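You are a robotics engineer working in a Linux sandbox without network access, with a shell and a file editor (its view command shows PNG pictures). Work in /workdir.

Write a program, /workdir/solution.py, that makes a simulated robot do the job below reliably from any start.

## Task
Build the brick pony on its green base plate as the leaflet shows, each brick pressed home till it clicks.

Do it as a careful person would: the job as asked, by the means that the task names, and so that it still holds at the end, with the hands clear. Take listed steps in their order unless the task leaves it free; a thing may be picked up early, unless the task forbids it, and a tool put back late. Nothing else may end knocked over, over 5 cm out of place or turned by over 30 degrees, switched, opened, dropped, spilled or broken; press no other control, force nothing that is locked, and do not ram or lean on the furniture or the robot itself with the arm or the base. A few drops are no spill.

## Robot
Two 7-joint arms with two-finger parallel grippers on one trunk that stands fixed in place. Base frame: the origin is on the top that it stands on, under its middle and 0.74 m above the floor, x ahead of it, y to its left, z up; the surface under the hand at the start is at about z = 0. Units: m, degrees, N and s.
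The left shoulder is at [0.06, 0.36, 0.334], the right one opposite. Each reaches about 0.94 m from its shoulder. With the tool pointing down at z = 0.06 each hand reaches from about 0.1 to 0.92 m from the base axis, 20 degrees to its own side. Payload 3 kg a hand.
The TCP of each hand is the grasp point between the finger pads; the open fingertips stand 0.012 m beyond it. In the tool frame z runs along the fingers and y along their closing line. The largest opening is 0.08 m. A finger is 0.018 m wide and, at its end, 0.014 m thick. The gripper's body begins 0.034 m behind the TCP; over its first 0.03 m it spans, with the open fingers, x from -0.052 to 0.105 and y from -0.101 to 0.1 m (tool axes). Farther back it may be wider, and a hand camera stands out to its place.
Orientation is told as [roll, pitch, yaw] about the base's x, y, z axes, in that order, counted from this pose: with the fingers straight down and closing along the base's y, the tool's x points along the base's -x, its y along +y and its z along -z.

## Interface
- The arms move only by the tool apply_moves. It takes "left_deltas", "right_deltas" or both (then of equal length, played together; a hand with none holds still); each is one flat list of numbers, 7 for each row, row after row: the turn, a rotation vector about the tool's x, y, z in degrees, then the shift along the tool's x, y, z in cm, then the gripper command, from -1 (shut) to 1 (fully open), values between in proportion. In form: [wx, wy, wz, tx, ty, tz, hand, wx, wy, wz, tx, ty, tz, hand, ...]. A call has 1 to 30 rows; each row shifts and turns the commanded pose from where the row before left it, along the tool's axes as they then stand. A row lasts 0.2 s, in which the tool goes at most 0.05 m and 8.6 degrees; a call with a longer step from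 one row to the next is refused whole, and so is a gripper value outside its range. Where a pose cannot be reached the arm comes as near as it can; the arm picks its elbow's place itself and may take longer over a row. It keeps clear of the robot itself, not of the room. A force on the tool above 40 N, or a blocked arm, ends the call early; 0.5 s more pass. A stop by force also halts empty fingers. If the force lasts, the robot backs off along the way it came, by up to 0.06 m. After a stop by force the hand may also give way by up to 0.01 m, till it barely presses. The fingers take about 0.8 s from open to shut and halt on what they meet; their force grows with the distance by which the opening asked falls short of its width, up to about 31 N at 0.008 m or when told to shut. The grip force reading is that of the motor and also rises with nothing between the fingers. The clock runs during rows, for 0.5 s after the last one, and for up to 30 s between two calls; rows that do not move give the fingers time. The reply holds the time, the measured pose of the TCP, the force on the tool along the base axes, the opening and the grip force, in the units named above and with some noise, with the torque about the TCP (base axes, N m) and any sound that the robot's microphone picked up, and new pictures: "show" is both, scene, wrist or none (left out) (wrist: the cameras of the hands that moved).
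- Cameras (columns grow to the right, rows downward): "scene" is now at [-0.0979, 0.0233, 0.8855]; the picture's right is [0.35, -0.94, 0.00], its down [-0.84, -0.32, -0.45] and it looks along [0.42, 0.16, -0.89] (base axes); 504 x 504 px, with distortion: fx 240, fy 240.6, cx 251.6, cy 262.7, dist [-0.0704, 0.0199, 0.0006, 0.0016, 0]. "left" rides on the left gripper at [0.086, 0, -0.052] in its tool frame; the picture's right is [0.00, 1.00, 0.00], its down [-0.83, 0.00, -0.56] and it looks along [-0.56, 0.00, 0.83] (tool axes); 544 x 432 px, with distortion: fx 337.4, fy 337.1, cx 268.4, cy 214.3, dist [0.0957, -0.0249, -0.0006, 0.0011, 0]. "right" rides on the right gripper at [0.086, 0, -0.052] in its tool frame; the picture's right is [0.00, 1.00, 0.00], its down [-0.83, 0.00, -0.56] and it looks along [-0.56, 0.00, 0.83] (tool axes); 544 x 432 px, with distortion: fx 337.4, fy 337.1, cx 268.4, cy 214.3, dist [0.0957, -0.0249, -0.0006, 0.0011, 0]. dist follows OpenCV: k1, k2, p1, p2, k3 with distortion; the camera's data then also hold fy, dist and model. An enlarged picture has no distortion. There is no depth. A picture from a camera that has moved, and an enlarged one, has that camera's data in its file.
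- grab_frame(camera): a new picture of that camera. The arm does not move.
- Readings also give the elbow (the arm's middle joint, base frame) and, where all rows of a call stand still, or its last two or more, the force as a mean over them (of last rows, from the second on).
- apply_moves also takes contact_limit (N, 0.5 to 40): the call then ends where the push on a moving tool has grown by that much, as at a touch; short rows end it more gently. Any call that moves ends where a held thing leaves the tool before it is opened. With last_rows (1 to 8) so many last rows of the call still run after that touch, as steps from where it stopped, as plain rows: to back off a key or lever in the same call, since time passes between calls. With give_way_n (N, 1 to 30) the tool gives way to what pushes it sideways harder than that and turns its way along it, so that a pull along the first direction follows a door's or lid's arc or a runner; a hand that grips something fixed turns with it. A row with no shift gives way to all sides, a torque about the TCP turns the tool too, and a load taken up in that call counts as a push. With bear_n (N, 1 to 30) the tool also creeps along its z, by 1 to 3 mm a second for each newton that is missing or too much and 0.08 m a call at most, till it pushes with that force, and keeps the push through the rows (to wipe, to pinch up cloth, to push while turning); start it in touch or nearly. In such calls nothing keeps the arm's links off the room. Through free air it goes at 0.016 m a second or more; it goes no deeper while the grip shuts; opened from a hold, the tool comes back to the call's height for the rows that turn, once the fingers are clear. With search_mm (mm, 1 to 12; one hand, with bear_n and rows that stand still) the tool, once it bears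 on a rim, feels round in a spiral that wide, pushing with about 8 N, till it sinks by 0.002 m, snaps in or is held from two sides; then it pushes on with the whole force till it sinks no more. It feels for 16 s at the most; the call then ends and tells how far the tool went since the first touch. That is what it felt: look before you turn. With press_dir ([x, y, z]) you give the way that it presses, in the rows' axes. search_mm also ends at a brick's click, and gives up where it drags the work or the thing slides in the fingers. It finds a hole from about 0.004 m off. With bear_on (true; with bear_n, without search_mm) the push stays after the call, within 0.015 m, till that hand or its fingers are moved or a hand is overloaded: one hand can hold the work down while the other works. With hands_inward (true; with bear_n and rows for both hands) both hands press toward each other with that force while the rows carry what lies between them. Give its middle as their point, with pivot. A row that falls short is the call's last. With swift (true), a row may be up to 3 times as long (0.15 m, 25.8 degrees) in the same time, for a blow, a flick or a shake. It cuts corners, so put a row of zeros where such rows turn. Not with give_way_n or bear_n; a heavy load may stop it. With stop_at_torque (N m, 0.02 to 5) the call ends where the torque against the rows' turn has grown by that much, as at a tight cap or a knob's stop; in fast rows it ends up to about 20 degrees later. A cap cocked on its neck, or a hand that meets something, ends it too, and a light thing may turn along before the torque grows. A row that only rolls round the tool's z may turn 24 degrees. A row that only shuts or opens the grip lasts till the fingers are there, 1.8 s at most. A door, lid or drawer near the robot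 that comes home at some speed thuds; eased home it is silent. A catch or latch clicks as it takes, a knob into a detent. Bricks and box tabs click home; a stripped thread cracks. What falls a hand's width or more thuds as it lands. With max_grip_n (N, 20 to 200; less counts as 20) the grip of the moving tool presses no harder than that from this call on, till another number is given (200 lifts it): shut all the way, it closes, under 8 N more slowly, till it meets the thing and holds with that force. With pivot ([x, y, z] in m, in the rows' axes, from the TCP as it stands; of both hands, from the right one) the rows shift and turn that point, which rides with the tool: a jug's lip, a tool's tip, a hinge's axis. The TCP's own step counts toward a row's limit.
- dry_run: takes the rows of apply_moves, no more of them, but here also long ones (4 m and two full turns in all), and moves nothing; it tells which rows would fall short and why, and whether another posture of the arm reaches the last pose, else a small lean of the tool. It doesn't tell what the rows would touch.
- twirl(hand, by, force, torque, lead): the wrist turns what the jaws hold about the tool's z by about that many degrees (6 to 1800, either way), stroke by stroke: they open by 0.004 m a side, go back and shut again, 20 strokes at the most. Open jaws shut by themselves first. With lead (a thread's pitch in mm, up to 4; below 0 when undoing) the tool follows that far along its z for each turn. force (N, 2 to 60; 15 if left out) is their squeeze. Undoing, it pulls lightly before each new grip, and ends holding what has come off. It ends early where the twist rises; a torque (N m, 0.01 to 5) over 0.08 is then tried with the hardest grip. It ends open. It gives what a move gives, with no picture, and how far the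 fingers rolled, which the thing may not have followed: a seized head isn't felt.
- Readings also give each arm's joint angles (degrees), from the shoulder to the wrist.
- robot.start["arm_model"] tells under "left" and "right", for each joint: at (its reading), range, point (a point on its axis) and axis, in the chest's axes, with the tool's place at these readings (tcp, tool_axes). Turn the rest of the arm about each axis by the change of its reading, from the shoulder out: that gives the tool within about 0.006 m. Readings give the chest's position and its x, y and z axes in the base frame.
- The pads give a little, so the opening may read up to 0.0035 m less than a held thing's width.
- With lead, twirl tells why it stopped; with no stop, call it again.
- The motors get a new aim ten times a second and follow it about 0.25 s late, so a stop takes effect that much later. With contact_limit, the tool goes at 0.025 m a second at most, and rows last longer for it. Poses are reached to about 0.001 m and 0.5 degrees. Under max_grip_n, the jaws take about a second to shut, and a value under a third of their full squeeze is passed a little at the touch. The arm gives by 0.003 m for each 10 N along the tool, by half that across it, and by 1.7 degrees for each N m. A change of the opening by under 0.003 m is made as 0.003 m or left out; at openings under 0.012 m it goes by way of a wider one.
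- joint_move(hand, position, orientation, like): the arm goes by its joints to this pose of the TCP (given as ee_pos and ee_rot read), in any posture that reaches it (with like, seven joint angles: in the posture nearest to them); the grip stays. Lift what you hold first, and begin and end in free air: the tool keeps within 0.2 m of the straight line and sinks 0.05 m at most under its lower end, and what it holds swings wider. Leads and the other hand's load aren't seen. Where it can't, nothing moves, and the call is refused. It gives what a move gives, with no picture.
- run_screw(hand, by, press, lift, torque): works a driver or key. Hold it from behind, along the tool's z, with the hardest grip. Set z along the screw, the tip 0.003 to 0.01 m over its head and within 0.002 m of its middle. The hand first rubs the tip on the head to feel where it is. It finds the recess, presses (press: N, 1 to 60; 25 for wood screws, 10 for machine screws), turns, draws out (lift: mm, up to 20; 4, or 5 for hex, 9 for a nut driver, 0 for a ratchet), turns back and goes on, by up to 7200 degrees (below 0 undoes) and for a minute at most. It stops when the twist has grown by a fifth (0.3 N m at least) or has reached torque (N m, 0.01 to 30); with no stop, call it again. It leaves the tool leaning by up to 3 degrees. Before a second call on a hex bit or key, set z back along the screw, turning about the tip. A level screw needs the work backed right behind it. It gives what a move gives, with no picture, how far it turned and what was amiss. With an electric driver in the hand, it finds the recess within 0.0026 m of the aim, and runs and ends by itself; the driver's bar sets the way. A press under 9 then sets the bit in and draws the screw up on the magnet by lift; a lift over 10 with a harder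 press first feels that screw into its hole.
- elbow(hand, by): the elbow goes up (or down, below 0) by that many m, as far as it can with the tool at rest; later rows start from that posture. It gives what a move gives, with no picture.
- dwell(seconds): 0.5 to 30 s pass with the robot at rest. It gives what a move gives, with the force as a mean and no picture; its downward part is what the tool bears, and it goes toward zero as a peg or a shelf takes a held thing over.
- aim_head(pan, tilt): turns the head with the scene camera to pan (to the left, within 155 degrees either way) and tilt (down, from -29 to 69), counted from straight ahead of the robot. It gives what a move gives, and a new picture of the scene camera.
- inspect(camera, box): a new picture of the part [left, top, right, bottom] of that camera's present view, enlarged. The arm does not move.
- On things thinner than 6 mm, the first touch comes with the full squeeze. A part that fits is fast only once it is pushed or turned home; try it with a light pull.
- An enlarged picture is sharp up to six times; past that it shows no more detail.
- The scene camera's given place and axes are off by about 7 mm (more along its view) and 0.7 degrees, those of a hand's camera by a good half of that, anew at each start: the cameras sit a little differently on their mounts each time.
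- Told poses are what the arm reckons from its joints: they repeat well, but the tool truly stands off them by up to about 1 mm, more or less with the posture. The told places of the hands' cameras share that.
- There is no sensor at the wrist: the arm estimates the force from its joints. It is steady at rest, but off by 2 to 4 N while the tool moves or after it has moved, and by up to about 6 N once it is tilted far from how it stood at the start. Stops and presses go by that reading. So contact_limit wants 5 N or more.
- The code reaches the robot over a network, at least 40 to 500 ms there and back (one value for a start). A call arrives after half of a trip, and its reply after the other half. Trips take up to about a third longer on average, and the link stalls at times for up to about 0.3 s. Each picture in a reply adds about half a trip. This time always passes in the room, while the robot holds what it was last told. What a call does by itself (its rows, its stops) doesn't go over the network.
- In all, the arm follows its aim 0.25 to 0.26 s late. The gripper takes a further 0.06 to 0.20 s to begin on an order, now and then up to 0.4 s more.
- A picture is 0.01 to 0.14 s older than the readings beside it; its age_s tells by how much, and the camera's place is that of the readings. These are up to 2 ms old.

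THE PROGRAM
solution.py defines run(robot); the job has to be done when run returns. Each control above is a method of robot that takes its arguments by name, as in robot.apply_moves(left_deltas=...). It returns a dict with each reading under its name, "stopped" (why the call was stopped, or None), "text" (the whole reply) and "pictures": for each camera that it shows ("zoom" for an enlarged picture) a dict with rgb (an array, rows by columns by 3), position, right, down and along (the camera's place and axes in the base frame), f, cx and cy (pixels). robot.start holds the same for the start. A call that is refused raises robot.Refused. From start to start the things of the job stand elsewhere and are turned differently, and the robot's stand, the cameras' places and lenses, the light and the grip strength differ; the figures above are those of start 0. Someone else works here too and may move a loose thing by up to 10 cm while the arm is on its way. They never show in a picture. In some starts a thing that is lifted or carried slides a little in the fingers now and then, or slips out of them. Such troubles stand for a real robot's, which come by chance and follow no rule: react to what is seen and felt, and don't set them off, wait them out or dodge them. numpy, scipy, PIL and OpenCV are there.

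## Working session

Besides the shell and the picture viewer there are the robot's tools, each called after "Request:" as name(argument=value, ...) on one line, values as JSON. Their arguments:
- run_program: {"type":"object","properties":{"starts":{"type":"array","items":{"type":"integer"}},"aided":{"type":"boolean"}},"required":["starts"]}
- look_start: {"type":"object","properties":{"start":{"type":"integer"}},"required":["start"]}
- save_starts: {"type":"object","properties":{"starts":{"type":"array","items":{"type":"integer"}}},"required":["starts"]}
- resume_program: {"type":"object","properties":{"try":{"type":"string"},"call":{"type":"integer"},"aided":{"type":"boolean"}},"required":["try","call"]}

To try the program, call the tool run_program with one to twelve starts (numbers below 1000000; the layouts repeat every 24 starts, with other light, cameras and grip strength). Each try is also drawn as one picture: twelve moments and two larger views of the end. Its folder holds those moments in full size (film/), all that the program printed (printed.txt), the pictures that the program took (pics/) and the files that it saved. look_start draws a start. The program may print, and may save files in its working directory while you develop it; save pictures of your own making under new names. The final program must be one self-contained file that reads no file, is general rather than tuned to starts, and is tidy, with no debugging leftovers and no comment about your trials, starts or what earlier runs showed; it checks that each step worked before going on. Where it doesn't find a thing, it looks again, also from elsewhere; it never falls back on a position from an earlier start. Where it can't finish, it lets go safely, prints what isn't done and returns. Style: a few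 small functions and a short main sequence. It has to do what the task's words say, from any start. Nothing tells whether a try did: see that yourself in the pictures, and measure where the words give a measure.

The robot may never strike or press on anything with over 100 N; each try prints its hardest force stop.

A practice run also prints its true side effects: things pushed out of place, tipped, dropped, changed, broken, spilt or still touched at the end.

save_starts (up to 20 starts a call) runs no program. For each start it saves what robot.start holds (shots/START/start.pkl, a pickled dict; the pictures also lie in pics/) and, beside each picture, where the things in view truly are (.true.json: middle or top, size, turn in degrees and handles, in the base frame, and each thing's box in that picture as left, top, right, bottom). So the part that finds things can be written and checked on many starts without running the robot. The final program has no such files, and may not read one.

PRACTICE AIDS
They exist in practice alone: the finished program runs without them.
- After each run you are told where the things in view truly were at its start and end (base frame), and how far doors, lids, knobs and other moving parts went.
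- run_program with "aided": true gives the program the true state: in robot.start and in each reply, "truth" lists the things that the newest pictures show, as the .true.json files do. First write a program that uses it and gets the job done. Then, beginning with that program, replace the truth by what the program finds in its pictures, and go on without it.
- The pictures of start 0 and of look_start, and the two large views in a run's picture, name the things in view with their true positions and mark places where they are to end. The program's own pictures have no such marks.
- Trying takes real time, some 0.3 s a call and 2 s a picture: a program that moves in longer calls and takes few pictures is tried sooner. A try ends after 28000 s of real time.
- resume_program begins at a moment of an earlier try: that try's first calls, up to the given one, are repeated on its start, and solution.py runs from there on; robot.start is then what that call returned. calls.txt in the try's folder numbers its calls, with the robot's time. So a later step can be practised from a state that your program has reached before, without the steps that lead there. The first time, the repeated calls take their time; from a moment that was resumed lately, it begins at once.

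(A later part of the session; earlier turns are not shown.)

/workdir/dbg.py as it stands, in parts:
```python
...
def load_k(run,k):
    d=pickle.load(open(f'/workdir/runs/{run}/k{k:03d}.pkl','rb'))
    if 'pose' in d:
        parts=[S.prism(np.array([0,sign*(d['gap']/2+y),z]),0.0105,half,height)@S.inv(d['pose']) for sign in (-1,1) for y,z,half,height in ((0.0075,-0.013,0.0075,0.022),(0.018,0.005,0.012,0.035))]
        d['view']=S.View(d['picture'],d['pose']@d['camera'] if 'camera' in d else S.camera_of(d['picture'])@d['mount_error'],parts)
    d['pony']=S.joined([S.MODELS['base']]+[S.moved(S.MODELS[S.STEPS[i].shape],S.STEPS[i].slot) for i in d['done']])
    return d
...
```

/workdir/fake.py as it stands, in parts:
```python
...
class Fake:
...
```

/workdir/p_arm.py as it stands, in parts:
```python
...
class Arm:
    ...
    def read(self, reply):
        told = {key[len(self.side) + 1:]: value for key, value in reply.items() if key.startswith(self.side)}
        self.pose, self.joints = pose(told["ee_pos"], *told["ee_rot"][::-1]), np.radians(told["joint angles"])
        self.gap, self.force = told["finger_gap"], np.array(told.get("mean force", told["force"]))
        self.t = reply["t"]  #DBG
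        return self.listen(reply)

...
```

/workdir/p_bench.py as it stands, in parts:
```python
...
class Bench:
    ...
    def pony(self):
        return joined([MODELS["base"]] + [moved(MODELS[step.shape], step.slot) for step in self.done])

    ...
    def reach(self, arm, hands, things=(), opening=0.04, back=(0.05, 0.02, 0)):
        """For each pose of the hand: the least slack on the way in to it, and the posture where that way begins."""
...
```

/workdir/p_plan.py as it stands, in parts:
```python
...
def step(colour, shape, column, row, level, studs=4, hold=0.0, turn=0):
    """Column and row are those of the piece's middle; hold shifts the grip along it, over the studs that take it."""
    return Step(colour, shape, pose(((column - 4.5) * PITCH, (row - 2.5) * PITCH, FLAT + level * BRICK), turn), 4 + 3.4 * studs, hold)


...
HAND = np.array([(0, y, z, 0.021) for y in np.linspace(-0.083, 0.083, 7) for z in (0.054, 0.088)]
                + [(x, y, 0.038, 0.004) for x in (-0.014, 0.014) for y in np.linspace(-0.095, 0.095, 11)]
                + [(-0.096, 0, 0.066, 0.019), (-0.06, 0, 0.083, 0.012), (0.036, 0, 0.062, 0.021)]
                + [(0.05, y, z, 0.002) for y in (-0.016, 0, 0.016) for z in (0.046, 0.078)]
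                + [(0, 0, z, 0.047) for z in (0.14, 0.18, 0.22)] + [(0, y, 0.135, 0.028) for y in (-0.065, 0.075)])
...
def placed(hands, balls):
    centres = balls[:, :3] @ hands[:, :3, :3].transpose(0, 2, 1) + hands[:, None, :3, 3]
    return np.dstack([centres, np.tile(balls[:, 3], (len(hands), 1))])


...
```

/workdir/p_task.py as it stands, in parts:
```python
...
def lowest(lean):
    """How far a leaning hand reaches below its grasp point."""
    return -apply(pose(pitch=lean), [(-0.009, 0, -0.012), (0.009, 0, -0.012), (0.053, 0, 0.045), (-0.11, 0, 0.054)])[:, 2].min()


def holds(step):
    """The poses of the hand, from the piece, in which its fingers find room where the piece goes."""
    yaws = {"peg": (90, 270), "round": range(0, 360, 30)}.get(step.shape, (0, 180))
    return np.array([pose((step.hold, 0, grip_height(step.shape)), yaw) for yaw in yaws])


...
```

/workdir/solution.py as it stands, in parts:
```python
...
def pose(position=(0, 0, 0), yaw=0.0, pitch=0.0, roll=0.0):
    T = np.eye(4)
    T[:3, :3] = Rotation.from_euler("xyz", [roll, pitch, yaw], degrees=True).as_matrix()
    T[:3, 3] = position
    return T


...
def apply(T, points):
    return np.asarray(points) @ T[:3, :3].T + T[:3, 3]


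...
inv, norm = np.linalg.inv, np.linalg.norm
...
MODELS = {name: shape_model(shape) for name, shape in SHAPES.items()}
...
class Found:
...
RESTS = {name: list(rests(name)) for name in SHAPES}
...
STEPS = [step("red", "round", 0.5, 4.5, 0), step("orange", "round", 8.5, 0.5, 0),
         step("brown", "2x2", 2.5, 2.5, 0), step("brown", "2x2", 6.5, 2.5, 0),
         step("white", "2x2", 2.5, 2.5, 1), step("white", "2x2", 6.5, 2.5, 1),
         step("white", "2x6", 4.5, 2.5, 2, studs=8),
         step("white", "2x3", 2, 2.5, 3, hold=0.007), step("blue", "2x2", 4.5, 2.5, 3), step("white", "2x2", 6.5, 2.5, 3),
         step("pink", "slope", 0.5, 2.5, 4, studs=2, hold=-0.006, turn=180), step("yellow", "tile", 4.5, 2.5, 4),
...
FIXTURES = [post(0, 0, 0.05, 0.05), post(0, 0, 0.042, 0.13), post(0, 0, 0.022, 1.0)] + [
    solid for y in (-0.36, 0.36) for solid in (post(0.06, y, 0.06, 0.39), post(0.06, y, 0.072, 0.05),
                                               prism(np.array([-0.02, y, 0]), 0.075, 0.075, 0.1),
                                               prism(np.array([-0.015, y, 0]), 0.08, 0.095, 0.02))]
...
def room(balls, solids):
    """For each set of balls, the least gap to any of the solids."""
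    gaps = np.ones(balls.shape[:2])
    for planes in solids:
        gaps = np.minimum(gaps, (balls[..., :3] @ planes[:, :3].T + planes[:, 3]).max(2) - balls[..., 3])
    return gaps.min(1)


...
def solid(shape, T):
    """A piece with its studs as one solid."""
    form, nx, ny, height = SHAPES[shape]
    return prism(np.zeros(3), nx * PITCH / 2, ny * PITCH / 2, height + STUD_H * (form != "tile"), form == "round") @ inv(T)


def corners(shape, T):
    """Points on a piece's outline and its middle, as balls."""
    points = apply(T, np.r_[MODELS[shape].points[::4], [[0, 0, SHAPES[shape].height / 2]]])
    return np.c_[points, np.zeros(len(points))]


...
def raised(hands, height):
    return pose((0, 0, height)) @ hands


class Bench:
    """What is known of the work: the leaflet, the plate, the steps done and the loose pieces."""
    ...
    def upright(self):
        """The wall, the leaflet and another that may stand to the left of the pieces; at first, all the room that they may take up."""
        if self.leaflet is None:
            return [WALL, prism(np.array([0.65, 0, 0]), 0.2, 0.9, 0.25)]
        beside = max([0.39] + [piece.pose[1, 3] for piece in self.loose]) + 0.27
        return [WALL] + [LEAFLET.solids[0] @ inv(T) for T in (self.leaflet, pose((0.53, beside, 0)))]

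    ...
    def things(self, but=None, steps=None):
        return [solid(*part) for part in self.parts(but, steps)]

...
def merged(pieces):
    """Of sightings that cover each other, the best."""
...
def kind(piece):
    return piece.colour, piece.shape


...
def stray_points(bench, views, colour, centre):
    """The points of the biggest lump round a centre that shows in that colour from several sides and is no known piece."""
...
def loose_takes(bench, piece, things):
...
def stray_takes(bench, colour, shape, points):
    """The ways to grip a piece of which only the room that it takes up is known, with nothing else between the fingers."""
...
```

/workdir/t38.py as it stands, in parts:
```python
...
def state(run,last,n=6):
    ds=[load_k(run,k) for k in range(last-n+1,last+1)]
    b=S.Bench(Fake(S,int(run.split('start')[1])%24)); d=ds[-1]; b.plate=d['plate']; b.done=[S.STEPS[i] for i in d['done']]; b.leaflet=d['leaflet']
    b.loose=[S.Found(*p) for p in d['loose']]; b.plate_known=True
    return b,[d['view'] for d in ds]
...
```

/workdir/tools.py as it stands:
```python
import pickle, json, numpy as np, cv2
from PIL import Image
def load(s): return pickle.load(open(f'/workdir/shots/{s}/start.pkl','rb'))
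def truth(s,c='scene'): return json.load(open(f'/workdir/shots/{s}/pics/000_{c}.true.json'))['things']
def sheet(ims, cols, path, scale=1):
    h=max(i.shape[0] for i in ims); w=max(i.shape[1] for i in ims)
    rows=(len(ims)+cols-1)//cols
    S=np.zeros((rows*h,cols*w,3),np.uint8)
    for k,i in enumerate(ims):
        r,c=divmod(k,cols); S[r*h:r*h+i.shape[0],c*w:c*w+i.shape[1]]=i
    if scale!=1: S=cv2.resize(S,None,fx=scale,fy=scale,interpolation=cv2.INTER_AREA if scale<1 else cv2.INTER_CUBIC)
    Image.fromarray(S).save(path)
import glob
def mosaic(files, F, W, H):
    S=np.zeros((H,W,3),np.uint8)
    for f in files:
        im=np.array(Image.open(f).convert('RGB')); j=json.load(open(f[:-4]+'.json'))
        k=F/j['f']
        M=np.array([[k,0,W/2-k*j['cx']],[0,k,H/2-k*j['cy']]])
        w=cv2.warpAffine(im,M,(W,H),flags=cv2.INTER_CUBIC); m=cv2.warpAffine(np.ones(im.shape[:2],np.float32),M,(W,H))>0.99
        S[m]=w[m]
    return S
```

View /workdir/v/show.png

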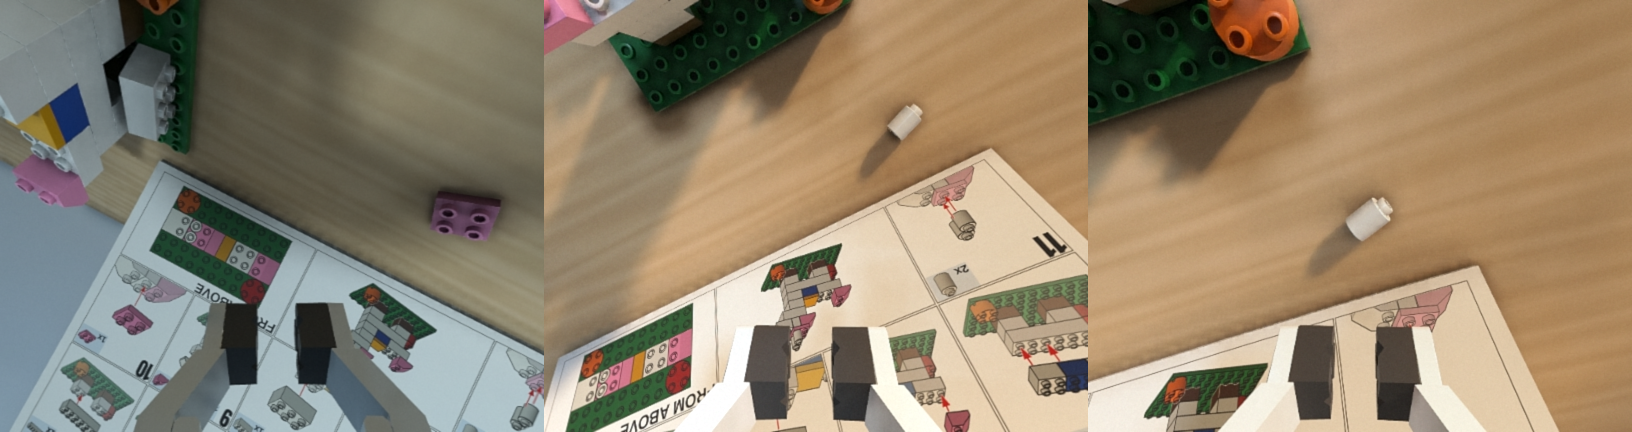

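```bash
cd /workdir && cat p_find.py; cat t44.py; for d in runs/023* runs/026* runs/033* runs/034*; do grep -H -A14 "slipped out" $d/printed.txt | grep "slipped\|found\|fish" | cut -c6-130; done
```

```text
# ---------------------------------------------------------------- finding the pieces

SHAPES = {"2x2": Shape("box", 2, 2, BRICK), "2x3": Shape("box", 3, 2, BRICK), "2x6": Shape("box", 6, 2, BRICK),
          "1x2": Shape("box", 1, 2, BRICK), "slope": Shape("slope", 2, 2, BRICK), "plate": Shape("box", 2, 2, FLAT),
          "tile": Shape("tile", 2, 2, FLAT), "round": Shape("round", 2, 2, BRICK), "peg": Shape("round", 1, 1, BRICK),
          "base": Shape("box", 10, 6, FLAT)}
MODELS = {name: shape_model(shape) for name, shape in SHAPES.items()}
KINDS = {"white": ("2x2", "2x3", "2x6", "1x2", "slope", "peg"), "pink": ("slope", "plate"), "blue": ("2x2",),
         "brown": ("2x2",), "red": ("round",), "orange": ("round",), "yellow": ("tile",)}
# Logarithms of red over green, blue over green and brightness, each against the wood around.
TINTS = [("wood", 0, 0, 0), ("wood", -0.02, 0.03, -0.55), ("wood", 0.1, -0.12, 0.2), ("white", -0.15, 0.2, 0.2),
         ("white", -0.15, 0.2, -0.25), ("pink", 0.27, 0.4, 0), ("blue", -0.54, 0.8, -0.7), ("brown", 0.12, 0.06, -0.85),
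         ("red", 0.82, 0.19, -0.8), ("orange", 0.49, -0.45, -0.5), ("yellow", 0.14, -0.9, -0.35),
         ("yellow", 0.08, -0.48, -0.1),
         ("green", -0.8, -0.1, -0.7), ("green", -0.45, 0.0, -0.3)]


@dataclass(eq=False)
class Found:
    colour: str
    shape: str
    pose: np.ndarray
    score: float
    rest: int = 0


def symmetry(shape):
    """The least turn, in degrees, that leaves a shape as it was."""
    return 360 if shape.form == "slope" else 90 if shape.nx == shape.ny else 180


def rests(name):
    """The ways in which a piece can lie, the upright one first. Each has its turn and lift, its edges and the yaws to try."""
    shape, points = SHAPES[name], MODELS[name].points
    turns = [pose(pitch=pitch) for pitch in (0, 180, -90)] + [pose(roll=90)] * (symmetry(shape) > 90)
    turns += {"slope": [pose(roll=-90), pose(pitch=139.2)], "round": [turns[2] @ pose(yaw=spin) for spin in (22, 45, 68)]}.get(name, [])
    for i, T in enumerate(turns):
        low, high = apply(T, points).min(0), apply(T, points).max(0)
        T = pose(-np.r_[(low + high)[:2] / 2, low[2]]) @ T if i else T
        period = 360 if i > 1 else 1 if name == "peg" else symmetry(shape)
        yield Rest(T, moved(joined([MODELS[name]] + [underside(shape), *flanks(shape)] * (i > 0)), T), np.arange(0, period, 18 / max(shape.nx, shape.ny)))


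Rest = namedtuple("Rest", "pose model yaws")
RESTS = {name: list(rests(name)) for name in SHAPES}


def tint(log):
    red, green, blue = np.moveaxis(log, -1, 0)
    return np.stack([red - green, blue - green, log.mean(-1)], -1)


def colour_map(view):
    """The name of the colour at each pixel."""
    small = cv2.resize(view.rgb, None, fx=0.25, fy=0.25, interpolation=cv2.INTER_AREA)
    red, blue, light = np.moveaxis(tint(np.log(small + 12.0)), -1, 0)
    wood = (red - blue > 0.03) & (abs(red - 0.08) < 0.22) & (blue > -0.6)
    if wood.any():
        wood &= light > np.median(light[wood]) - 0.5
        small[~wood] = np.median(small[wood], 0)
    around = cv2.resize(cv2.medianBlur(small, 35), view.rgb.shape[1::-1])
    seen = tint(np.log(cv2.blur(view.smooth, (3, 3)) / (around + np.float32(12))))
    far = [(((seen - np.float32(known[1:])) * np.float32([1, 1, 0.3])) ** 2).sum(-1) for known in TINTS]
    return np.array([known[0] for known in TINTS])[np.argmin(far, 0)]


def outline(view, name, T):
    mask = np.zeros(view.rgb.shape[:2], np.uint8)
    hull = cv2.convexHull(view.project(apply(T, MODELS[name].points)).round().astype(np.int32))
    return cv2.fillConvexPoly(mask, hull, 1) > 0


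def identify(view, colour, blob, upset):
    """The piece of that colour that best explains a blob of pixels, or None. Kinds that were upset may lie any way up."""
    pixels, best, stressed = np.argwhere(blob)[:, ::-1], None, copy.copy(view)
    stressed.field = view.field * np.where(cv2.dilate(blob.astype(np.uint8), np.ones((7, 7))), 1, 0.5).astype(np.float32)[..., None]
    for name in KINDS[colour]:
        for i, (rest, model, yaws) in enumerate(RESTS[name][:None if (colour, name) in upset else 1]):
            T = pose(view.back(pixels[::7], 0.5 * model.points[:, 2].max()).mean(0) * [1, 1, 0])
            if not 0.25 < len(pixels) / max(1, outline(view, name, T @ rest).sum()) < 2.8:
                continue
            T, votes = settle(view, model, settle(view, model, search(stressed, model, T, 0.009, yaws, step=0.0015))[0])
            shown = outline(view, name, T @ rest)
            whole = view.inside(view.project(apply(T, model.points))).mean()
            if whole < 0.85 or len(votes) < 25 or votes.mean() < 0.5 or blob[shown].mean() < 0.4:
                continue
            score = (votes - 0.4).sum() * (blob & shown).sum() / (blob | shown).sum()
            if best is None or score > best.score:
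                best = Found(colour, name, T @ rest, score, i)
    return best


def covered(view, solids):
    """The pixels in which these solids hide the table."""
    height, width = view.rgb.shape[:2]
    pixels = np.stack(np.meshgrid(np.arange(2, width, 4), np.arange(2, height, 4)), -1)
    hidden = ~in_sight(view.back(pixels, 0), view.camera[:3, 3], solids).reshape(pixels.shape[:2])
    return cv2.resize(hidden.astype(np.uint8), (width, height), interpolation=cv2.INTER_NEAREST) > 0


def blind_parts(view):
    """The pixels at the rim of a picture and those that the fingers cover."""
    return ndimage.binary_dilation(np.pad(covered(view, view.blockers)[1:-1, 1:-1], 1, constant_values=True), np.ones((5, 5)))


def blobs(colours, colour, gap=3):
    """The patches of a colour that have bare wood round them."""
    mask = cv2.morphologyEx((colours == colour).astype(np.uint8), cv2.MORPH_OPEN if gap > 3 else cv2.MORPH_CLOSE, np.ones((3, 3)))
    mask = cv2.morphologyEx(mask, cv2.MORPH_CLOSE, np.ones((gap, gap)))
    count, labels, stats, _ = cv2.connectedComponentsWithStats(cv2.morphologyEx(mask, cv2.MORPH_OPEN, np.ones((4, 4))))
    for blob in (labels == i for i in range(1, count) if stats[i, cv2.CC_STAT_AREA] > 50):
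        around = (cv2.dilate(blob.astype(np.uint8), np.ones((25, 25))) > 0) & ~blob
        if np.mean(colours[around] == "wood") > 0.15:
            yield blob


def detect(view, upset, backdrop):
    """The pieces that lie on the table in this view, outside the backdrop's pixels."""
    colours, blind = np.where(backdrop, "", colour_map(view)), blind_parts(view)
    found = [identify(view, colour, blob, upset) for colour in KINDS for blob in blobs(colours, colour) if not blind[blob].any()]
    return [piece for piece in found if piece]


def plate_guesses(view):
    """For each green patch of about the plate's size, the plate's pose both ways round."""
    for blob in blobs(colour_map(view), "green", 45):
        spread = 1000 * view.back(np.argwhere(blob)[::5, ::-1], FLAT)[:, :2]
        (x, y), (length, breadth), turn = cv2.minAreaRect(spread.astype(np.float32))
        if 135 < max(length, breadth) < 190 and 75 < min(length, breadth) < 125:
            yield [pose((x / 1000, y / 1000, 0), turn + 90 * (breadth > length) + flip) for flip in (0, 180)]
from t38 import *
for run,last,colour,shape in [('024_start33',28,'orange','round'),('024_start37',46,'brown','2x2'),('024_start37',72,'white','2x2'),('024_start37',149,'white','2x6')]:
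    b,views=state(run,last); t=time.time()
    pts=S.stray_points(b,views,colour,b.plate[:3,3]); takes=list(S.stray_takes(b,colour,shape,pts))
    k=S.best(takes); print(run,last,len(takes),'%.1f'%k.cost,k.arm.side,S.mm(k.pose@k.hold),'%.3f'%k.opening,'%.0fs'%(time.time()-t))
023_start25/printed.txt:[26 230] TROUBLE the piece has slipped out of the fingers
023_start25/printed.txt-[28 239]   found orange round 0 [ 234.9  -122.69    0.     -0.     -0.     61.76] 43
023_start25/printed.txt:[95 846] TROUBLE the piece has slipped out of the fingers
023_start25/printed.txt-[97 853]   found white 1x2 2 [284.18 210.56   7.8    3.39 -90.     0.  ] 36
023_start25/printed.txt-[104 912]   found white 1x2 2 [282.84 211.15   7.8    3.33 -90.     0.  ] 30
023_start25/printed.txt:[125 1150] TROUBLE the piece has slipped out of the fingers
023_start25/printed.txt-[128 1162]   found white slope 5 [ 350.41 -106.59   15.47 -180.     40.8   129.49] 77
023_start29/printed.txt:[22 210] TROUBLE the piece has slipped out of the fingers
023_start29/printed.txt-[24 218]   found brown 2x2 1 [ 417.53  185.66   23.3  -180.     -0.   -161.74] 54
023_start29/printed.txt:[86 839] TROUBLE the piece has slipped out of the fingers
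023_start29/printed.txt-[88 847]   found yellow tile 0 [ 347.98 -478.11   -0.     -0.      0.     57.82] 28
023_start31/printed.txt:[16 159] TROUBLE the piece has slipped out of the fingers
023_start31/printed.txt-[21 189]   found pink slope 0 [282.46 -39.63  -0.    -0.    -0.   -22.07] 61
026_start41/printed.txt:[41 510] TROUBLE the piece has slipped out of the fingers
026_start41/printed.txt-[43 518]   found white 2x2 1 [ 433.93 -402.13   23.3  -180.     -0.   -173.78] 83
026_start41/printed.txt:[88 1023] TROUBLE the piece has slipped out of the fingers
026_start41/printed.txt-[90 1032]   found white 2x2 0 [270.69 -39.29  -0.    -0.     0.    30.16] 75
026_start42/printed.txt:[76 826] TROUBLE the piece has slipped out of the fingers
026_start42/printed.txt-[78 834]   found white 2x2 0 [318.9    0.44   0.    -0.    -0.     2.73] 78
026_start42/printed.txt-[79 842]   found pink plate 0 [ 271.72 -133.13   -0.      0.      0.      1.98] 64
026_start48/printed.txt:[27 405] TROUBLE the piece has slipped out of the fingers
026_start48/printed.txt-[29 416]   found orange round 1 [ 380.59   58.84   23.3  -180.     -0.   -106.86] 22
026_start48/printed.txt-[39 490] fish orange round 6 848 [368.11  41.09   2.   398.11  68.09  32.  ] 1880
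026_start48/printed.txt-[42 533]   found orange round 1 [ 399.9   120.06   23.3   180.     -0.   -176.6 ] 37
026_start48/printed.txt:[63 767] TROUBLE the piece has slipped out of the fingers
026_start48/printed.txt-[65 776]   found brown 2x2 0 [296.55 399.61   0.    -0.     0.    68.12] 63
026_start48/printed.txt:[69 816] TROUBLE the piece has slipped out of the fingers
026_start48/printed.txt-[71 824]   found brown 2x2 0 [400.17 101.03  -0.    -0.     0.    63.32] 53
026_start48/printed.txt:[125 1387] TROUBLE the piece has slipped out of the fingers
026_start48/printed.txt-[127 1397]   found white 2x3 1 [ 412.57    0.61   23.3   180.      0.   -144.3 ] 117
026_start48/printed.txt:[138 1560] TROUBLE the piece has slipped out of the fingers
026_start48/printed.txt-[140 1570]   found white 2x3 1 [ 451.29  -61.2    23.3  -180.     -0.    -10.11] 121
026_start48/printed.txt:[165 1921] TROUBLE the piece has slipped out of the fingers
026_start48/printed.txt-[167 1930]   found white slope 0 [370.    57.81   0.    -0.    -0.   -71.61] 60
033_start40/printed.txt:[66 788] TROUBLE the piece has slipped out of the fingers
033_start40/printed.txt-[68 797]   found white 2x2 0 [ 320.38 -300.2    -0.     -0.     -0.     15.65] 80
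033_start40/printed.txt:[72 853] TROUBLE the piece has slipped out of the fingers
033_start40/printed.txt-[74 862]   found white 2x2 0 [323.5   32.4    0.    -0.    -0.     7.03] 75
033_start61/printed.txt:[52 623] TROUBLE the piece has slipped out of the fingers
033_start61/printed.txt-[54 633]   found blue 2x2 2 [ 300.13   69.42   15.8  -133.58  -90.      0.  ] 29
034_start47/printed.txt:[48 531] TROUBLE the piece has slipped out of the fingers
034_start47/printed.txt-[50 541]   found white 2x2 2 [ 488.28 -155.86   15.8   -21.75  -90.      0.  ] 23
034_start51/printed.txt:[98 1217] TROUBLE the piece has slipped out of the fingers
034_start51/printed.txt-[100 1228]   found white 2x3 3 [ 363.64   36.4    15.8    90.      0.   -134.86] 12
034_start51/printed.txt:[104 1271] TROUBLE the piece has slipped out of the fingers
034_start51/printed.txt-[114 1340] fish white 2x3 6 1914 [390.75 -90.9   11.   447.75 -63.9   56.  ] 0
034_start54/printed.txt:[46 630] TROUBLE the piece has slipped out of the fingers
034_start54/printed.txt-[48 638]   found white 2x2 1 [ 159.26  101.15   23.3   180.     -0.   -173.45] 59
034_start54/printed.txt:[134 1744] TROUBLE the piece has slipped out of the fingers
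034_start54/printed.txt-[136 1752]   found white peg 2 [451.23 211.45   7.49 -71.6  -90.     0.  ] 19
```

```bash
cd /workdir && export OMP_NUM_THREADS=1 && mkdir -p old34 && cp p_*.py old34/ && cat t38.py t14.py resume.py x2.py ed.py && cat > t61.py <<'E'
from t38 import *
from solution import *
b,views=state('034_start51',114)
pts=stray_points(b,views,'white',b.plate[:3,3])
print(len(pts), np.percentile(apply(inv(b.plate),pts),(2,50,98),0)*1000)
pickle.dump(pts,open('pts51.pkl','wb'))
E
python t61.py
```

```text
# votes overlay: python t38.py run lastk colour
from dbg import *
from fake import Fake
import sys,time
def state(run,last,n=6):
    ds=[load_k(run,k) for k in range(last-n+1,last+1)]
    b=S.Bench(Fake(S,int(run.split('start')[1])%24)); d=ds[-1]; b.plate=d['plate']; b.done=[S.STEPS[i] for i in d['done']]; b.leaflet=d['leaflet']
    b.loose=[S.Found(*p) for p in d['loose']]; b.plate_known=True
    return b,[d['view'] for d in ds]
if __name__=='__main__':
    run,last,colour=sys.argv[1],int(sys.argv[2]),sys.argv[3]
    b,views=state(run,last)
    pts=S.stray_points(b,views,colour,b.plate[:3,3]); print(len(pts),len(pts) and np.percentile(pts,(2,98),0)*1000)
    ims=[]
    for v in views:
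        cv=S.colour_votes(b,v,colour); im=v.rgb.copy(); im[cv>0]=im[cv>0]//2+np.uint8([0,0,120]); ims.append(im)
    sheet([v.rgb for v in views]+ims,3,'v/show.png')
# offline planner + router check on a kinematic robot
import solution as S, time, pickle, numpy as np, sys
from fake import Fake
LAY=pickle.load(open('layouts.pkl','rb')); LEAF=pickle.load(open('leaf.pkl','rb'))
V='-v' in sys.argv
def log(*a):
    if a[0] in('fly','TROUBLE') or V and a[0] in ('pick','set down','short','posture'): print('    ',*a,flush=True)
S.log=log
def place(arm,H):
    arm.robot.set(arm.side,H,arm.joints); arm.read(dict(arm.robot.state))
def pick(b,take):
    arm=take.arm; b.failed.append((arm,take.pose@take.hold)); arm.opening=take.opening; log('pick',take.piece.shape,arm.side,S.mm(take.pose@take.hold))
    b.travel(arm,S.backed(take.pose@take.hold),take.joints); b.failed.pop()
    arm.load=S.replace(take.piece,pose=take.held); b.loose.remove(take.piece); n[0]+=1; arm.opening=S.width(take.piece.shape,S.inv(take.held)); arm.gap=arm.opening
def set_down(b,arm,avoid=()):
    p=arm.load; H,j=S.parking_for(b,arm,p,b.things(steps=S.STEPS)+list(avoid)); b.travel(arm,S.backed(H),j); b.loose.append(S.replace(p,pose=S.level(H@p.pose))); arm.load=None; n[1]+=1
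def slide(b,arm,hand,j,shift):
    b.travel(arm,S.backed(hand),j); b.plate=S.pose(shift)@b.plate; arm.move(S.pose(shift)@S.backed(hand)); msg.append('slide %s %s lean %.0f after %d'%(arm.side,shift.round(2),S.mm(hand)[4],n[1]))
def seat(b,arm,step): arm.move(b.plate@step.slot@S.inv(arm.load.pose))
S.pick,S.set_down,S.slide_plate,S.seat_piece=pick,set_down,slide,seat
S.note_leaflet=lambda *a:None; S.scene_picture=lambda b:None
def rec(b):
    for arm in b.arms:
        if arm.load: set_down(b,arm)
S.recover=rec
for s in map(int,[a for a in sys.argv[1:] if a!='-v']):
    b=S.Bench(Fake(S,s)); t=time.time(); n=[0,0]; msg=[]
    b.leaflet=LEAF[s]
    L=LAY[s]; pl=[p for p in L if p[1]=='base']; b.plate=pl[0][2] if pl else S.pose((.072,.21,0),8); b.plate_known=True
    b.loose=S.merged([S.Found(*p,50) for p in L if p[1]!='base'])
    try:
        S.persist(b,S.place_plate); k=n[1]; S.persist(b,S.clear_round_plate); msg.append('cleared %d'%(n[1]-k))
        for st in S.STEPS:
            if not [p for p in b.loose if (p.colour,p.shape)==(st.colour,st.shape)]: b.done.append(st); continue
            S.persist(b,S.build,st)
    except S.Trouble as e: msg.append('FAILED %s at %d'%(e,len(b.done)))
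    print(s,'relays',n[1],msg,'sim %.0f'%b.robot.state['t'],'%.0fs'%(time.time()-t),flush=True)
"""python resume.py RUN K NDONE UNCLICKED exp.py : builds solution.py that restores the bench of picture K and runs experiment(bench)"""
import sys,pickle,os,numpy as np
from tools import load
run,k,ndone,unclicked,exp=sys.argv[1],int(sys.argv[2]),int(sys.argv[3]),int(sys.argv[4]),sys.argv[5]
os.system('sh build.sh')
get=lambda k: pickle.load(open(f'runs/{run}/k{k:03d}.pkl','rb'))
d=get(k); cams={}
for j in range(k,0,-1):
    e=get(j)
    if 'side' in e: cams.setdefault(e['side'],e['camera'].tolist())
    if len(cams)==2: break
s=load(int(run.split('start')[1])%24)
st=dict(arm_model=s['arm_model'],cams=cams,plate=d['plate'].tolist(),leaflet=d['leaflet'].tolist(),loose=[(c,h,T.tolist(),float(sc)) for c,h,T,sc in d['loose']],
        load=d.get('load') and (d['load'][0],d['load'][1].tolist()))
open('solution.py','a').write(f'''

ST={st!r}
class Wrap:
    def __init__(s, robot):
        s._r = robot; pic = dict(position=[0,0,0], right=[1,0,0], down=[0,1,0], along=[0,0,1])
        s.start = dict(robot.dwell(seconds=0.5), arm_model=ST["arm_model"], pictures=dict(left=pic, right=pic))
    def __getattr__(s, name): return getattr(s._r, name)
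def run(robot):
    global note_leaflet, scene_picture
    note_leaflet = scene_picture = lambda *a: None
    bench = Bench(Wrap(robot)); BENCH.append(bench)
    bench.plate, bench.leaflet, bench.plate_known = np.array(ST["plate"]), np.array(ST["leaflet"]), True
    bench.loose = [Found(c, h, np.array(T), sc) for c, h, T, sc in ST["loose"]]
    bench.done = STEPS[:{ndone}]; bench.sounds["click"] = {ndone}; bench.sounds["pop"] = {unclicked}
    for arm in bench.arms:
        arm.camera = np.array(ST["cams"][arm.side]); arm.parked = norm((arm.pose - bench.parking(arm))[:3, 3]) < 0.02
    experiment(bench)
'''+open(exp).read())
def experiment(bench):
    persist(bench, mend)
    for step in STEPS[len(bench.done):]:
        persist(bench, build, step)
        persist(bench, mend)
    bench.sounds["pop"] += 1
    persist(bench, mend)
    bench.sounds["pop"] -= 1
    persist(bench, check_pony)
    for arm in bench.arms:
        if not arm.parked: bench.park(arm)
    print("done", len(bench.done), bench.unclicked(), "." * 1200)
def edit(path, *pairs):
    s=open(path).read()
    for a,b in zip(pairs[::2],pairs[1::2]):
        assert s.count(a)==1,(path,s.count(a),a[:70])
        s=s.replace(a,b)
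    open(path,'w').write(s)
def between(path, start, end, new):
    s=open(path).read(); i=s.index(start); j=s.index(end,i) if end else len(s)
    open(path,'w').write(s[:i]+new+s[j:])
1914 [[-36.63 -46.69  11.  ]
 [ -6.8  -35.46  29.  ]
 [ 20.1  -20.04  56.  ]]
```

```bash
cd /workdir && export OMP_NUM_THREADS=1 && cat > t62.py <<'E'
# Monte Carlo: can a fallen piece be gripped?
import solution as S, time, pickle, numpy as np, sys
from solution import *
from fake import Fake
S.log=lambda *a:None
LAY=pickle.load(open('layouts.pkl','rb')); LEAF=pickle.load(open('leaf.pkl','rb'))
def case(seed):
    rng=np.random.default_rng(seed)
    while True:
        s=int(rng.integers(24)); L=LAY[s]; pl=[p for p in L if p[1]=='base']
        if pl and s not in (0,12,18,21): break
    b=Bench(Fake(S,s)); b.leaflet=LEAF[s]; b.plate=pl[0][2]; b.plate_known=True
    n=int(rng.integers(20)); b.done=STEPS[:n]; b.loose=merged([Found(*p,50) for p in L if p[1]!='base'])
    for st in STEPS[:n+1]:
        same=[p for p in b.loose if kind(p)==kind(st)]
        if same: b.loose.remove(same[0])
    st=STEPS[n]; i=int(rng.integers(min(len(RESTS[st.shape]),6 if st.shape=='slope' else 2 if st.shape in('tile','plate') else 4)))
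    near=rng.random()<0.5
    while True:
        xy=b.plate[:2,3]+rng.normal(0,0.075,2) if near else rng.uniform((0.15,-0.4),(0.58,0.45))
        T=pose(np.r_[xy,0],rng.uniform(0,360))@RESTS[st.shape][i].pose
        k=0
        while room(corners(st.shape,T)[None],b.upright[1:2])[0]<0.002: T=pose((-0.004,0,0))@T; k=1
        if k: T=pose((-rng.exponential(0.03),0,0))@T
        on=room(corners(st.shape,T)[None],[solid('base',b.plate)])[0]<0
        if on:
            if (abs(apply(inv(b.plate)@T,MODELS[st.shape].points).mean(0)[:2])>(0.08,0.048)).any(): continue
            T=raised(T,0.0108)
        if room(corners(st.shape,T)[None],b.things()+FIXTURES)[0]>0: break
    return s,n,b,Found(st.colour,st.shape,T,50,i),on
def lump(p):
    c=apply(p.pose,MODELS[p.shape].points); lo,hi=c.min(0),c.max(0)
    g=np.moveaxis(np.mgrid[lo[0]-.005:hi[0]+.005:.003,lo[1]-.005:hi[1]+.005:.003,lo[2]+.001:hi[2]+.012:.003],0,-1).reshape(-1,3)
    f=lambda g:room(np.insert(g,3,0,1)[:,None],[solid(p.shape,p.pose)])
    return g[(f(g)<0.003)|(f(g-[0,0,0.01])<-0.003)]
if __name__=='__main__':
    tot=Counter()
    for seed in range(int(sys.argv[1]),int(sys.argv[2])):
        s,n,b,p,on=case(seed)
        takes=next(stray_takes(b,p.colour,p.shape,lump(p)),None) if on else loose_takes(b,p,b.things())
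        tot[on,bool(takes)]+=1
        if not takes:
            c=apply(p.pose,MODELS[p.shape].points).mean(0)
            print(seed,'lay',s,'step',n,p.shape,p.rest,'ON' if on else '  ','plate frame',(apply(inv(b.plate),c[None])[0,:2]*1000).round(),'leaf',(apply(inv(b.leaflet),c[None])[0,:2]*1000).round(),(c[:2]*1000).round(),flush=True)
    print(tot)
E
(timeout 550 python t62.py 0 150 > a.txt &  timeout 550 python t62.py 150 300 > b.txt; wait); cat a.txt b.txt
```

```text
1 lay 11 step 10 slope 4    plate frame [-64.  97.] leaf [-458.  240.] [ 90. 226.]
24 lay 9 step 6 2x6 3    plate frame [ 217. -209.] leaf [ -35. -154.] [ 521. -326.]
28 lay 15 step 17 plate 0    plate frame [ -79. -139.] leaf [-315. -168.] [ 164. -357.]
37 lay 3 step 14 1x2 2    plate frame [-46. -74.] leaf [ -63. -151.] [458. -32.]
51 lay 9 step 18 peg 2    plate frame [ 93. -27.] leaf [-156.   30.] [ 398. -144.]
58 lay 7 step 11 tile 1    plate frame [-68.  98.] leaf [-261.   19.] [ 227. -312.]
59 lay 14 step 14 1x2 3    plate frame [ -6. -81.] leaf [ -38. -171.] [ 492. -216.]
60 lay 4 step 6 2x6 1    plate frame [-73. 113.] leaf [-300. -107.] [ 208. -287.]
79 lay 2 step 18 peg 2    plate frame [-282. -151.] leaf [-379. -341.] [ 164. -327.]
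82 lay 17 step 19 peg 1    plate frame [-54.  67.] leaf [-321.    3.] [ 209. -236.]
85 lay 17 step 0 round 3    plate frame [-12.  70.] leaf [-318.   46.] [ 211. -194.]
87 lay 14 step 11 tile 0    plate frame [-59. -82.] leaf [ -30. -224.] [ 499. -269.]
93 lay 22 step 19 peg 1 ON plate frame [64. -0.] leaf [-97.  76.] [451.  43.]
104 lay 16 step 16 slope 2 ON plate frame [0. 1.] leaf [-199.  -71.] [ 319. -114.]
106 lay 13 step 19 peg 1    plate frame [-39. -94.] leaf [-37.  54.] [504. -25.]
110 lay 14 step 18 peg 1 ON plate frame [27. 42.] leaf [-164. -153.] [ 366. -196.]
112 lay 4 step 2 2x2 2    plate frame [-109.  169.] leaf [-345. -156.] [ 161. -335.]
125 lay 10 step 17 plate 0 ON plate frame [-70. -10.] leaf [-190. -331.] [ 362. -329.]
149 lay 7 step 1 round 3    plate frame [-32. -78.] leaf [-82.  10.] [ 405. -295.]
Counter({(np.False_, True): 120, (np.False_, False): 15, (np.True_, True): 11, (np.True_, False): 4})
153 lay 16 step 18 peg 1    plate frame [ -3. -55.] leaf [-143.  -69.] [ 375. -109.]
188 lay 10 step 1 round 3    plate frame [408. 251.] leaf [-141.  212.] [418. 213.]
194 lay 22 step 17 plate 0    plate frame [102.  18.] leaf [-81. 115.] [466.  82.]
200 lay 15 step 4 2x2 1    plate frame [-62. -95.] leaf [-320. -120.] [ 163. -310.]
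216 lay 23 step 18 peg 0    plate frame [ 66. -57.] leaf [-118.  -61.] [422. -25.]
248 lay 15 step 18 peg 2    plate frame [-95. -48.] leaf [-370.  -93.] [ 115. -278.]
249 lay 16 step 18 peg 2    plate frame [466.  94.] leaf [-335.  384.] [165. 335.]
252 lay 20 step 11 tile 1    plate frame [-53. -91.] leaf [-61. 144.] [396. -21.]
253 lay 14 step 5 2x2 1    plate frame [-27. -85.] leaf [ -31. -192.] [ 499. -236.]
275 lay 5 step 18 peg 2 ON plate frame [24. 29.] leaf [-324.    8.] [221. -22.]
279 lay 13 step 1 round 2    plate frame [-23.  72.] leaf [-171.  -46.] [ 372. -128.]
283 lay 3 step 14 1x2 3 ON plate frame [-2. -1.] leaf [-113. -221.] [ 409. -103.]
287 lay 22 step 17 plate 1    plate frame [102. -52.] leaf [-35.  62.] [514.  31.]
Counter({(np.False_, True): 126, (np.False_, False): 11, (np.True_, True): 11, (np.True_, False): 2})
```

```bash
cd /workdir && export OMP_NUM_THREADS=1 && cat a.txt b.txt | grep lay | cut -d' ' -f1 | tr '\n' ' ' > hard.txt && cat > t63.py <<'E'
from t62 import *
seeds=list(map(int,open('hard.txt').read().split()))[int(sys.argv[1])::2]
for seed in seeds:
    s,n,b,p,on=case(seed)
    pts=apply(p.pose,MODELS[p.shape].points); c=pts.mean(0); top=pts[:,2].max()
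    hands=np.array([pose((c[0],c[1],top+0.002),yaw)@pose((0,0,lowest(lean)),0,lean) for yaw in range(0,360,15) for lean in (0,15,-15,28,-28,38,46,56)])
    drag=[int((b.reach(arm,hands,b.things(),0)[0]>0).sum()) for arm in b.arms]
    loose=b.loose; b.loose=[]
    alone=len(loose_takes(b,p,b.things())) if not on else -1
    nopony=len(loose_takes(b,p,[])) if not on else -1
    b.loose=loose
    st=len(list(stray_takes(b,p.colour,p.shape,np.r_[pts,pts*[1,1,0]+[0,0,top-0.005]])))
    print(seed,'step',n,p.shape,p.rest,'ON' if on else '  ','plate',(apply(inv(b.plate),c[None])[0,:2]*1000).round(),'leaf',(apply(inv(b.leaflet),c[None])[0,:1]*1000).round(),(c[:2]*1000).round(),'| alone',alone,'nopony',nopony,'stray',st,'drag',drag,flush=True)
E
(timeout 550 python t63.py 0 > a.txt &  timeout 550 python t63.py 1 > b.txt; wait); sort -n a.txt b.txt
```

```text
1 step 10 slope 4    plate [-64.  97.] leaf [-458.] [ 90. 226.] | alone 0 nopony 57 stray 0 drag [0, 0]
24 step 6 2x6 3    plate [ 217. -209.] leaf [-35.] [ 521. -326.] | alone 0 nopony 0 stray 0 drag [22, 36]
28 step 17 plate 0    plate [ -79. -139.] leaf [-315.] [ 164. -357.] | alone 0 nopony 0 stray 0 drag [0, 0]
37 step 14 1x2 2    plate [-46. -74.] leaf [-63.] [458. -32.] | alone 0 nopony 118 stray 1 drag [4, 6]
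51 step 18 peg 2    plate [ 93. -27.] leaf [-156.] [ 398. -144.] | alone 0 nopony 230 stray 0 drag [0, 0]
58 step 11 tile 1    plate [-68.  98.] leaf [-261.] [ 227. -312.] | alone 0 nopony 106 stray 0 drag [0, 0]
59 step 14 1x2 3    plate [ -6. -81.] leaf [-38.] [ 492. -216.] | alone 0 nopony 76 stray 0 drag [3, 3]
60 step 6 2x6 1    plate [-73. 113.] leaf [-300.] [ 208. -287.] | alone 0 nopony 34 stray 14 drag [23, 11]
79 step 18 peg 2    plate [-282. -151.] leaf [-379.] [ 164. -327.] | alone 0 nopony 0 stray 0 drag [0, 0]
82 step 19 peg 1    plate [-54.  67.] leaf [-321.] [ 209. -236.] | alone 0 nopony 224 stray 0 drag [0, 0]
85 step 0 round 3    plate [-12.  70.] leaf [-318.] [ 211. -194.] | alone 0 nopony 102 stray 1506 drag [102, 49]
87 step 11 tile 0    plate [-59. -82.] leaf [-30.] [ 499. -269.] | alone 0 nopony 60 stray 0 drag [1, 2]
93 step 19 peg 1 ON plate [64. -0.] leaf [-97.] [451.  43.] | alone -1 nopony -1 stray 0 drag [0, 0]
104 step 16 slope 2 ON plate [0. 1.] leaf [-199.] [ 319. -114.] | alone -1 nopony -1 stray 0 drag [0, 0]
106 step 19 peg 1    plate [-39. -94.] leaf [-37.] [504. -25.] | alone 0 nopony 87 stray 0 drag [1, 1]
110 step 18 peg 1 ON plate [27. 42.] leaf [-164.] [ 366. -196.] | alone -1 nopony -1 stray 0 drag [0, 2]
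112 step 2 2x2 2    plate [-109.  169.] leaf [-345.] [ 161. -335.] | alone 0 nopony 0 stray 0 drag [0, 0]
125 step 17 plate 0 ON plate [-70. -10.] leaf [-190.] [ 362. -329.] | alone -1 nopony -1 stray 0 drag [0, 13]
149 step 1 round 3    plate [-32. -78.] leaf [-82.] [ 405. -295.] | alone 0 nopony 42 stray 2223 drag [95, 105]
153 step 18 peg 1    plate [ -3. -55.] leaf [-143.] [ 375. -109.] | alone 0 nopony 477 stray 88 drag [11, 12]
188 step 1 round 3    plate [408. 251.] leaf [-141.] [418. 213.] | alone 184 nopony 184 stray 1582 drag [150, 141]
194 step 17 plate 0    plate [102.  18.] leaf [-81.] [466.  82.] | alone 0 nopony 160 stray 0 drag [4, 8]
200 step 4 2x2 1    plate [-62. -95.] leaf [-320.] [ 163. -310.] | alone 4 nopony 30 stray 0 drag [0, 0]
216 step 18 peg 0    plate [ 66. -57.] leaf [-118.] [422. -25.] | alone 0 nopony 459 stray 0 drag [1, 1]
248 step 18 peg 2    plate [-95. -48.] leaf [-370.] [ 115. -278.] | alone 0 nopony 0 stray 0 drag [0, 0]
249 step 18 peg 2    plate [466.  94.] leaf [-335.] [165. 335.] | alone 0 nopony 0 stray 0 drag [0, 0]
252 step 11 tile 1    plate [-53. -91.] leaf [-61.] [396. -21.] | alone 0 nopony 88 stray 0 drag [7, 7]
253 step 5 2x2 1    plate [-27. -85.] leaf [-31.] [ 499. -236.] | alone 0 nopony 52 stray 128 drag [30, 27]
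275 step 18 peg 2 ON plate [24. 29.] leaf [-324.] [221. -22.] | alone -1 nopony -1 stray 0 drag [0, 0]
279 step 1 round 2    plate [-23.  72.] leaf [-171.] [ 372. -128.] | alone 0 nopony 226 stray 3060 drag [164, 153]
283 step 14 1x2 3 ON plate [-2. -1.] leaf [-113.] [ 409. -103.] | alone -1 nopony -1 stray 0 drag [0, 0]
287 step 17 plate 1    plate [102. -52.] leaf [-35.] [514.  31.] | alone 0 nopony 56 stray 0 drag [0, 0]
```

```bash
cd /workdir && export OMP_NUM_THREADS=1 && cat > t64.py <<'E'
from t62 import *
from dbg import load_k
np.set_printoptions(linewidth=200)
leans=(0,-12,12,-24,24,36)
def ways(b,col):
    st=step("brown","2x2",col,2.5,0)
    spots = st.slot @ holds(st)
    points = apply(inv(spots[0]), b.pony().points)
    top = points[(abs(points[:, :2]) < (0.009, 0.016)).all(1), 2].max() + 0.005
    hands = np.array([b.plate @ spot @ pose((0, 0, top + lowest(lean)), 0, lean) for lean in leans for spot in spots])
    roomy=room(placed(hands,HAND),b.things())>0.012
    ok=np.array([(b.reach(arm,hands,b.things(),0,(0.03,0))[0]>0)&roomy for arm in b.arms]).sum(0).reshape(-1,2).sum(1)
    return ''.join(map(str,ok))
for s in [55]+list(range(1,12)):
    b=Bench(Fake(S,s%24)); b.plate_known=True
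    if s==55: d=load_k('034_start55',110); b.plate=d['plate']; b.leaflet=d['leaflet']
    else: b.leaflet=LEAF[s]; b.plate=[p for p in LAY[s] if p[1]=='base'][0][2]
    out=[]
    for n in (11,14,17,20):
        b.done=STEPS[:n]; out.append(' '.join(ways(b,c) for c in (2.5,3,4,5.7)))
    print('%2d'%s,' | '.join(out),flush=True)
E
python t64.py
```

```text
55 233222 223332 223332 224232 | 223110 213110 223110 223233 | 002110 002110 000000 223343 | 000110 000010 000000 211122
 1 334232 334231 334231 334131 | 314120 314120 334120 434342 | 002120 002120 000000 434332 | 000120 000020 000000 422221
 2 444332 444332 444442 444242 | 424110 424110 444110 444443 | 002110 002110 000000 444444 | 000110 000010 000000 422222
 3 444442 444442 444442 444132 | 424220 424220 444220 444333 | 002220 002220 000000 444443 | 000220 000020 000000 422221
 4 222122 222232 223232 223132 | 212000 212110 223110 223233 | 001000 001110 000000 233233 | 000000 000010 000000 222122
 5 334231 334231 334231 334131 | 324110 324110 334110 334342 | 002110 002110 000000 334342 | 000110 000010 000000 412121
 6 334331 334331 334231 223130 | 314220 314220 334120 423332 | 002220 002220 000000 423323 | 000220 000020 000000 411111
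 7 211122 211122 212122 222122 | 201000 201000 223000 222112 | 000000 000000 000000 222112 | 000000 000000 000000 211112
 8 444331 444331 444331 444131 | 424220 424220 444220 444333 | 002220 002220 000000 444333 | 000220 000020 000000 422111
 9 433332 433332 444332 444232 | 413110 413110 444110 444333 | 001110 001110 000000 444333 | 000110 000010 000000 422222
10 323222 323222 334222 333232 | 303000 303000 334000 443232 | 001000 001000 000000 443232 | 000000 000000 000000 422222
11 211111 222221 222221 222122 | 201000 212000 222110 011223 | 000000 001000 000000 010223 | 000000 000000 000000 000112
```

```bash
cd /workdir && export OMP_NUM_THREADS=1 && cat > t64.py <<'E'
from t62 import *
from dbg import load_k
np.set_printoptions(linewidth=200)
leans=(0,-12,12,-24,24,38,50)
def ways(b,col):
    spot=step("brown","2x2",col,2.5,0).slot
    points = apply(inv(spot), b.pony().points)
    top = points[(abs(points[:, :2]) < (0.007, 0.016)).all(1), 2].max() + 0.005
    hands = np.array([b.plate @ spot @ pose((0, 0, top + lowest(lean)), yaw, lean) for lean in leans for yaw in range(0,360,30)])
    roomy=room(placed(hands,HAND),b.things())>0.008
    ok=np.array([(b.reach(arm,hands,b.things(),0,(0.03,0))[0]>0)&roomy for arm in b.arms]).sum(0).reshape(-1,12).sum(1)
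    return ''.join(map(str,np.minimum(ok,9)))
for s in [55]+list(range(1,12)):
    b=Bench(Fake(S,s%24)); b.plate_known=True
    if s==55: d=load_k('034_start55',110); b.plate=d['plate']; b.leaflet=d['leaflet']
    else: b.leaflet=LEAF[s]; b.plate=[p for p in LAY[s] if p[1]=='base'][0][2]
    out=[]
    for n in (14,17,20):
        b.done=STEPS[:n]; out.append(' '.join(ways(b,c) for c in (2.5,3,4,5.7)))
    print('%2d'%s,' | '.join(out),flush=True)
E
python t64.py; grep -n "^1[3-4][0-9][0-9]\| 1[34][0-9][0-9]\.[0-9]" runs/034_start55/calls.txt | tail -8 | cut -c1-150; head -3 runs/034_start55/calls.txt | cut -c1-150
```

```text
55 2231100 9999930 9999933 9999999 | 0221100 0123430 0000000 9999999 | 0001100 0003430 0000000 2111220
 1 3141200 9999920 9999923 9999999 | 0121200 0124620 0000000 9999999 | 0001200 0004620 0000000 4222210
 2 4241100 9997930 9999942 9999999 | 0221100 0223330 0000000 9999999 | 0001100 0003330 0000000 4222220
 3 4242200 9999940 9999944 9999999 | 0222200 0226640 0000000 9999999 | 0002200 0006640 0000000 4222210
 4 2120000 9997720 9999922 9999999 | 0110000 0113320 0000000 9999999 | 0000000 0003320 0000000 2221210
 5 3241100 9998930 9999933 9999999 | 0221100 0224430 0000000 9999999 | 0001100 0004430 0000000 4121210
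 6 3142200 9999920 9999922 9999999 | 0122200 0125620 0000000 9999999 | 0002200 0005620 0000000 4111110
 7 2010000 9996610 9999911 9999999 | 0000000 0002210 0000000 9999999 | 0000000 0002210 0000000 2111120
 8 4242200 9999940 9999943 9999999 | 0222200 0226640 0000000 9999999 | 0002200 0006640 0000000 4221110
 9 4131100 9997910 9999911 9999999 | 0111100 0113410 0000000 9999999 | 0001100 0003410 0000000 4222220
10 3030000 9995510 9999911 9999999 | 0010000 0011110 0000000 9999999 | 0000000 0001110 0000000 4222220
11 2010000 9795510 9889811 9779999 | 0000000 0112210 0000000 8869999 | 0000000 0002210 0000000 0001120
769:769 1443.7 s apply_moves
770:770 1443.9 s dry_run
771:771 1448.7 s apply_moves
772:772 1448.8 s grab_frame
773:773 1454.1 s dry_run
774:774 1461.5 s apply_moves
775:775 1465.1 s apply_moves
776:776 1466.4 s elbow
1 0.2 s dry_run
2 6.6 s apply_moves
3 7.8 s elbow
```

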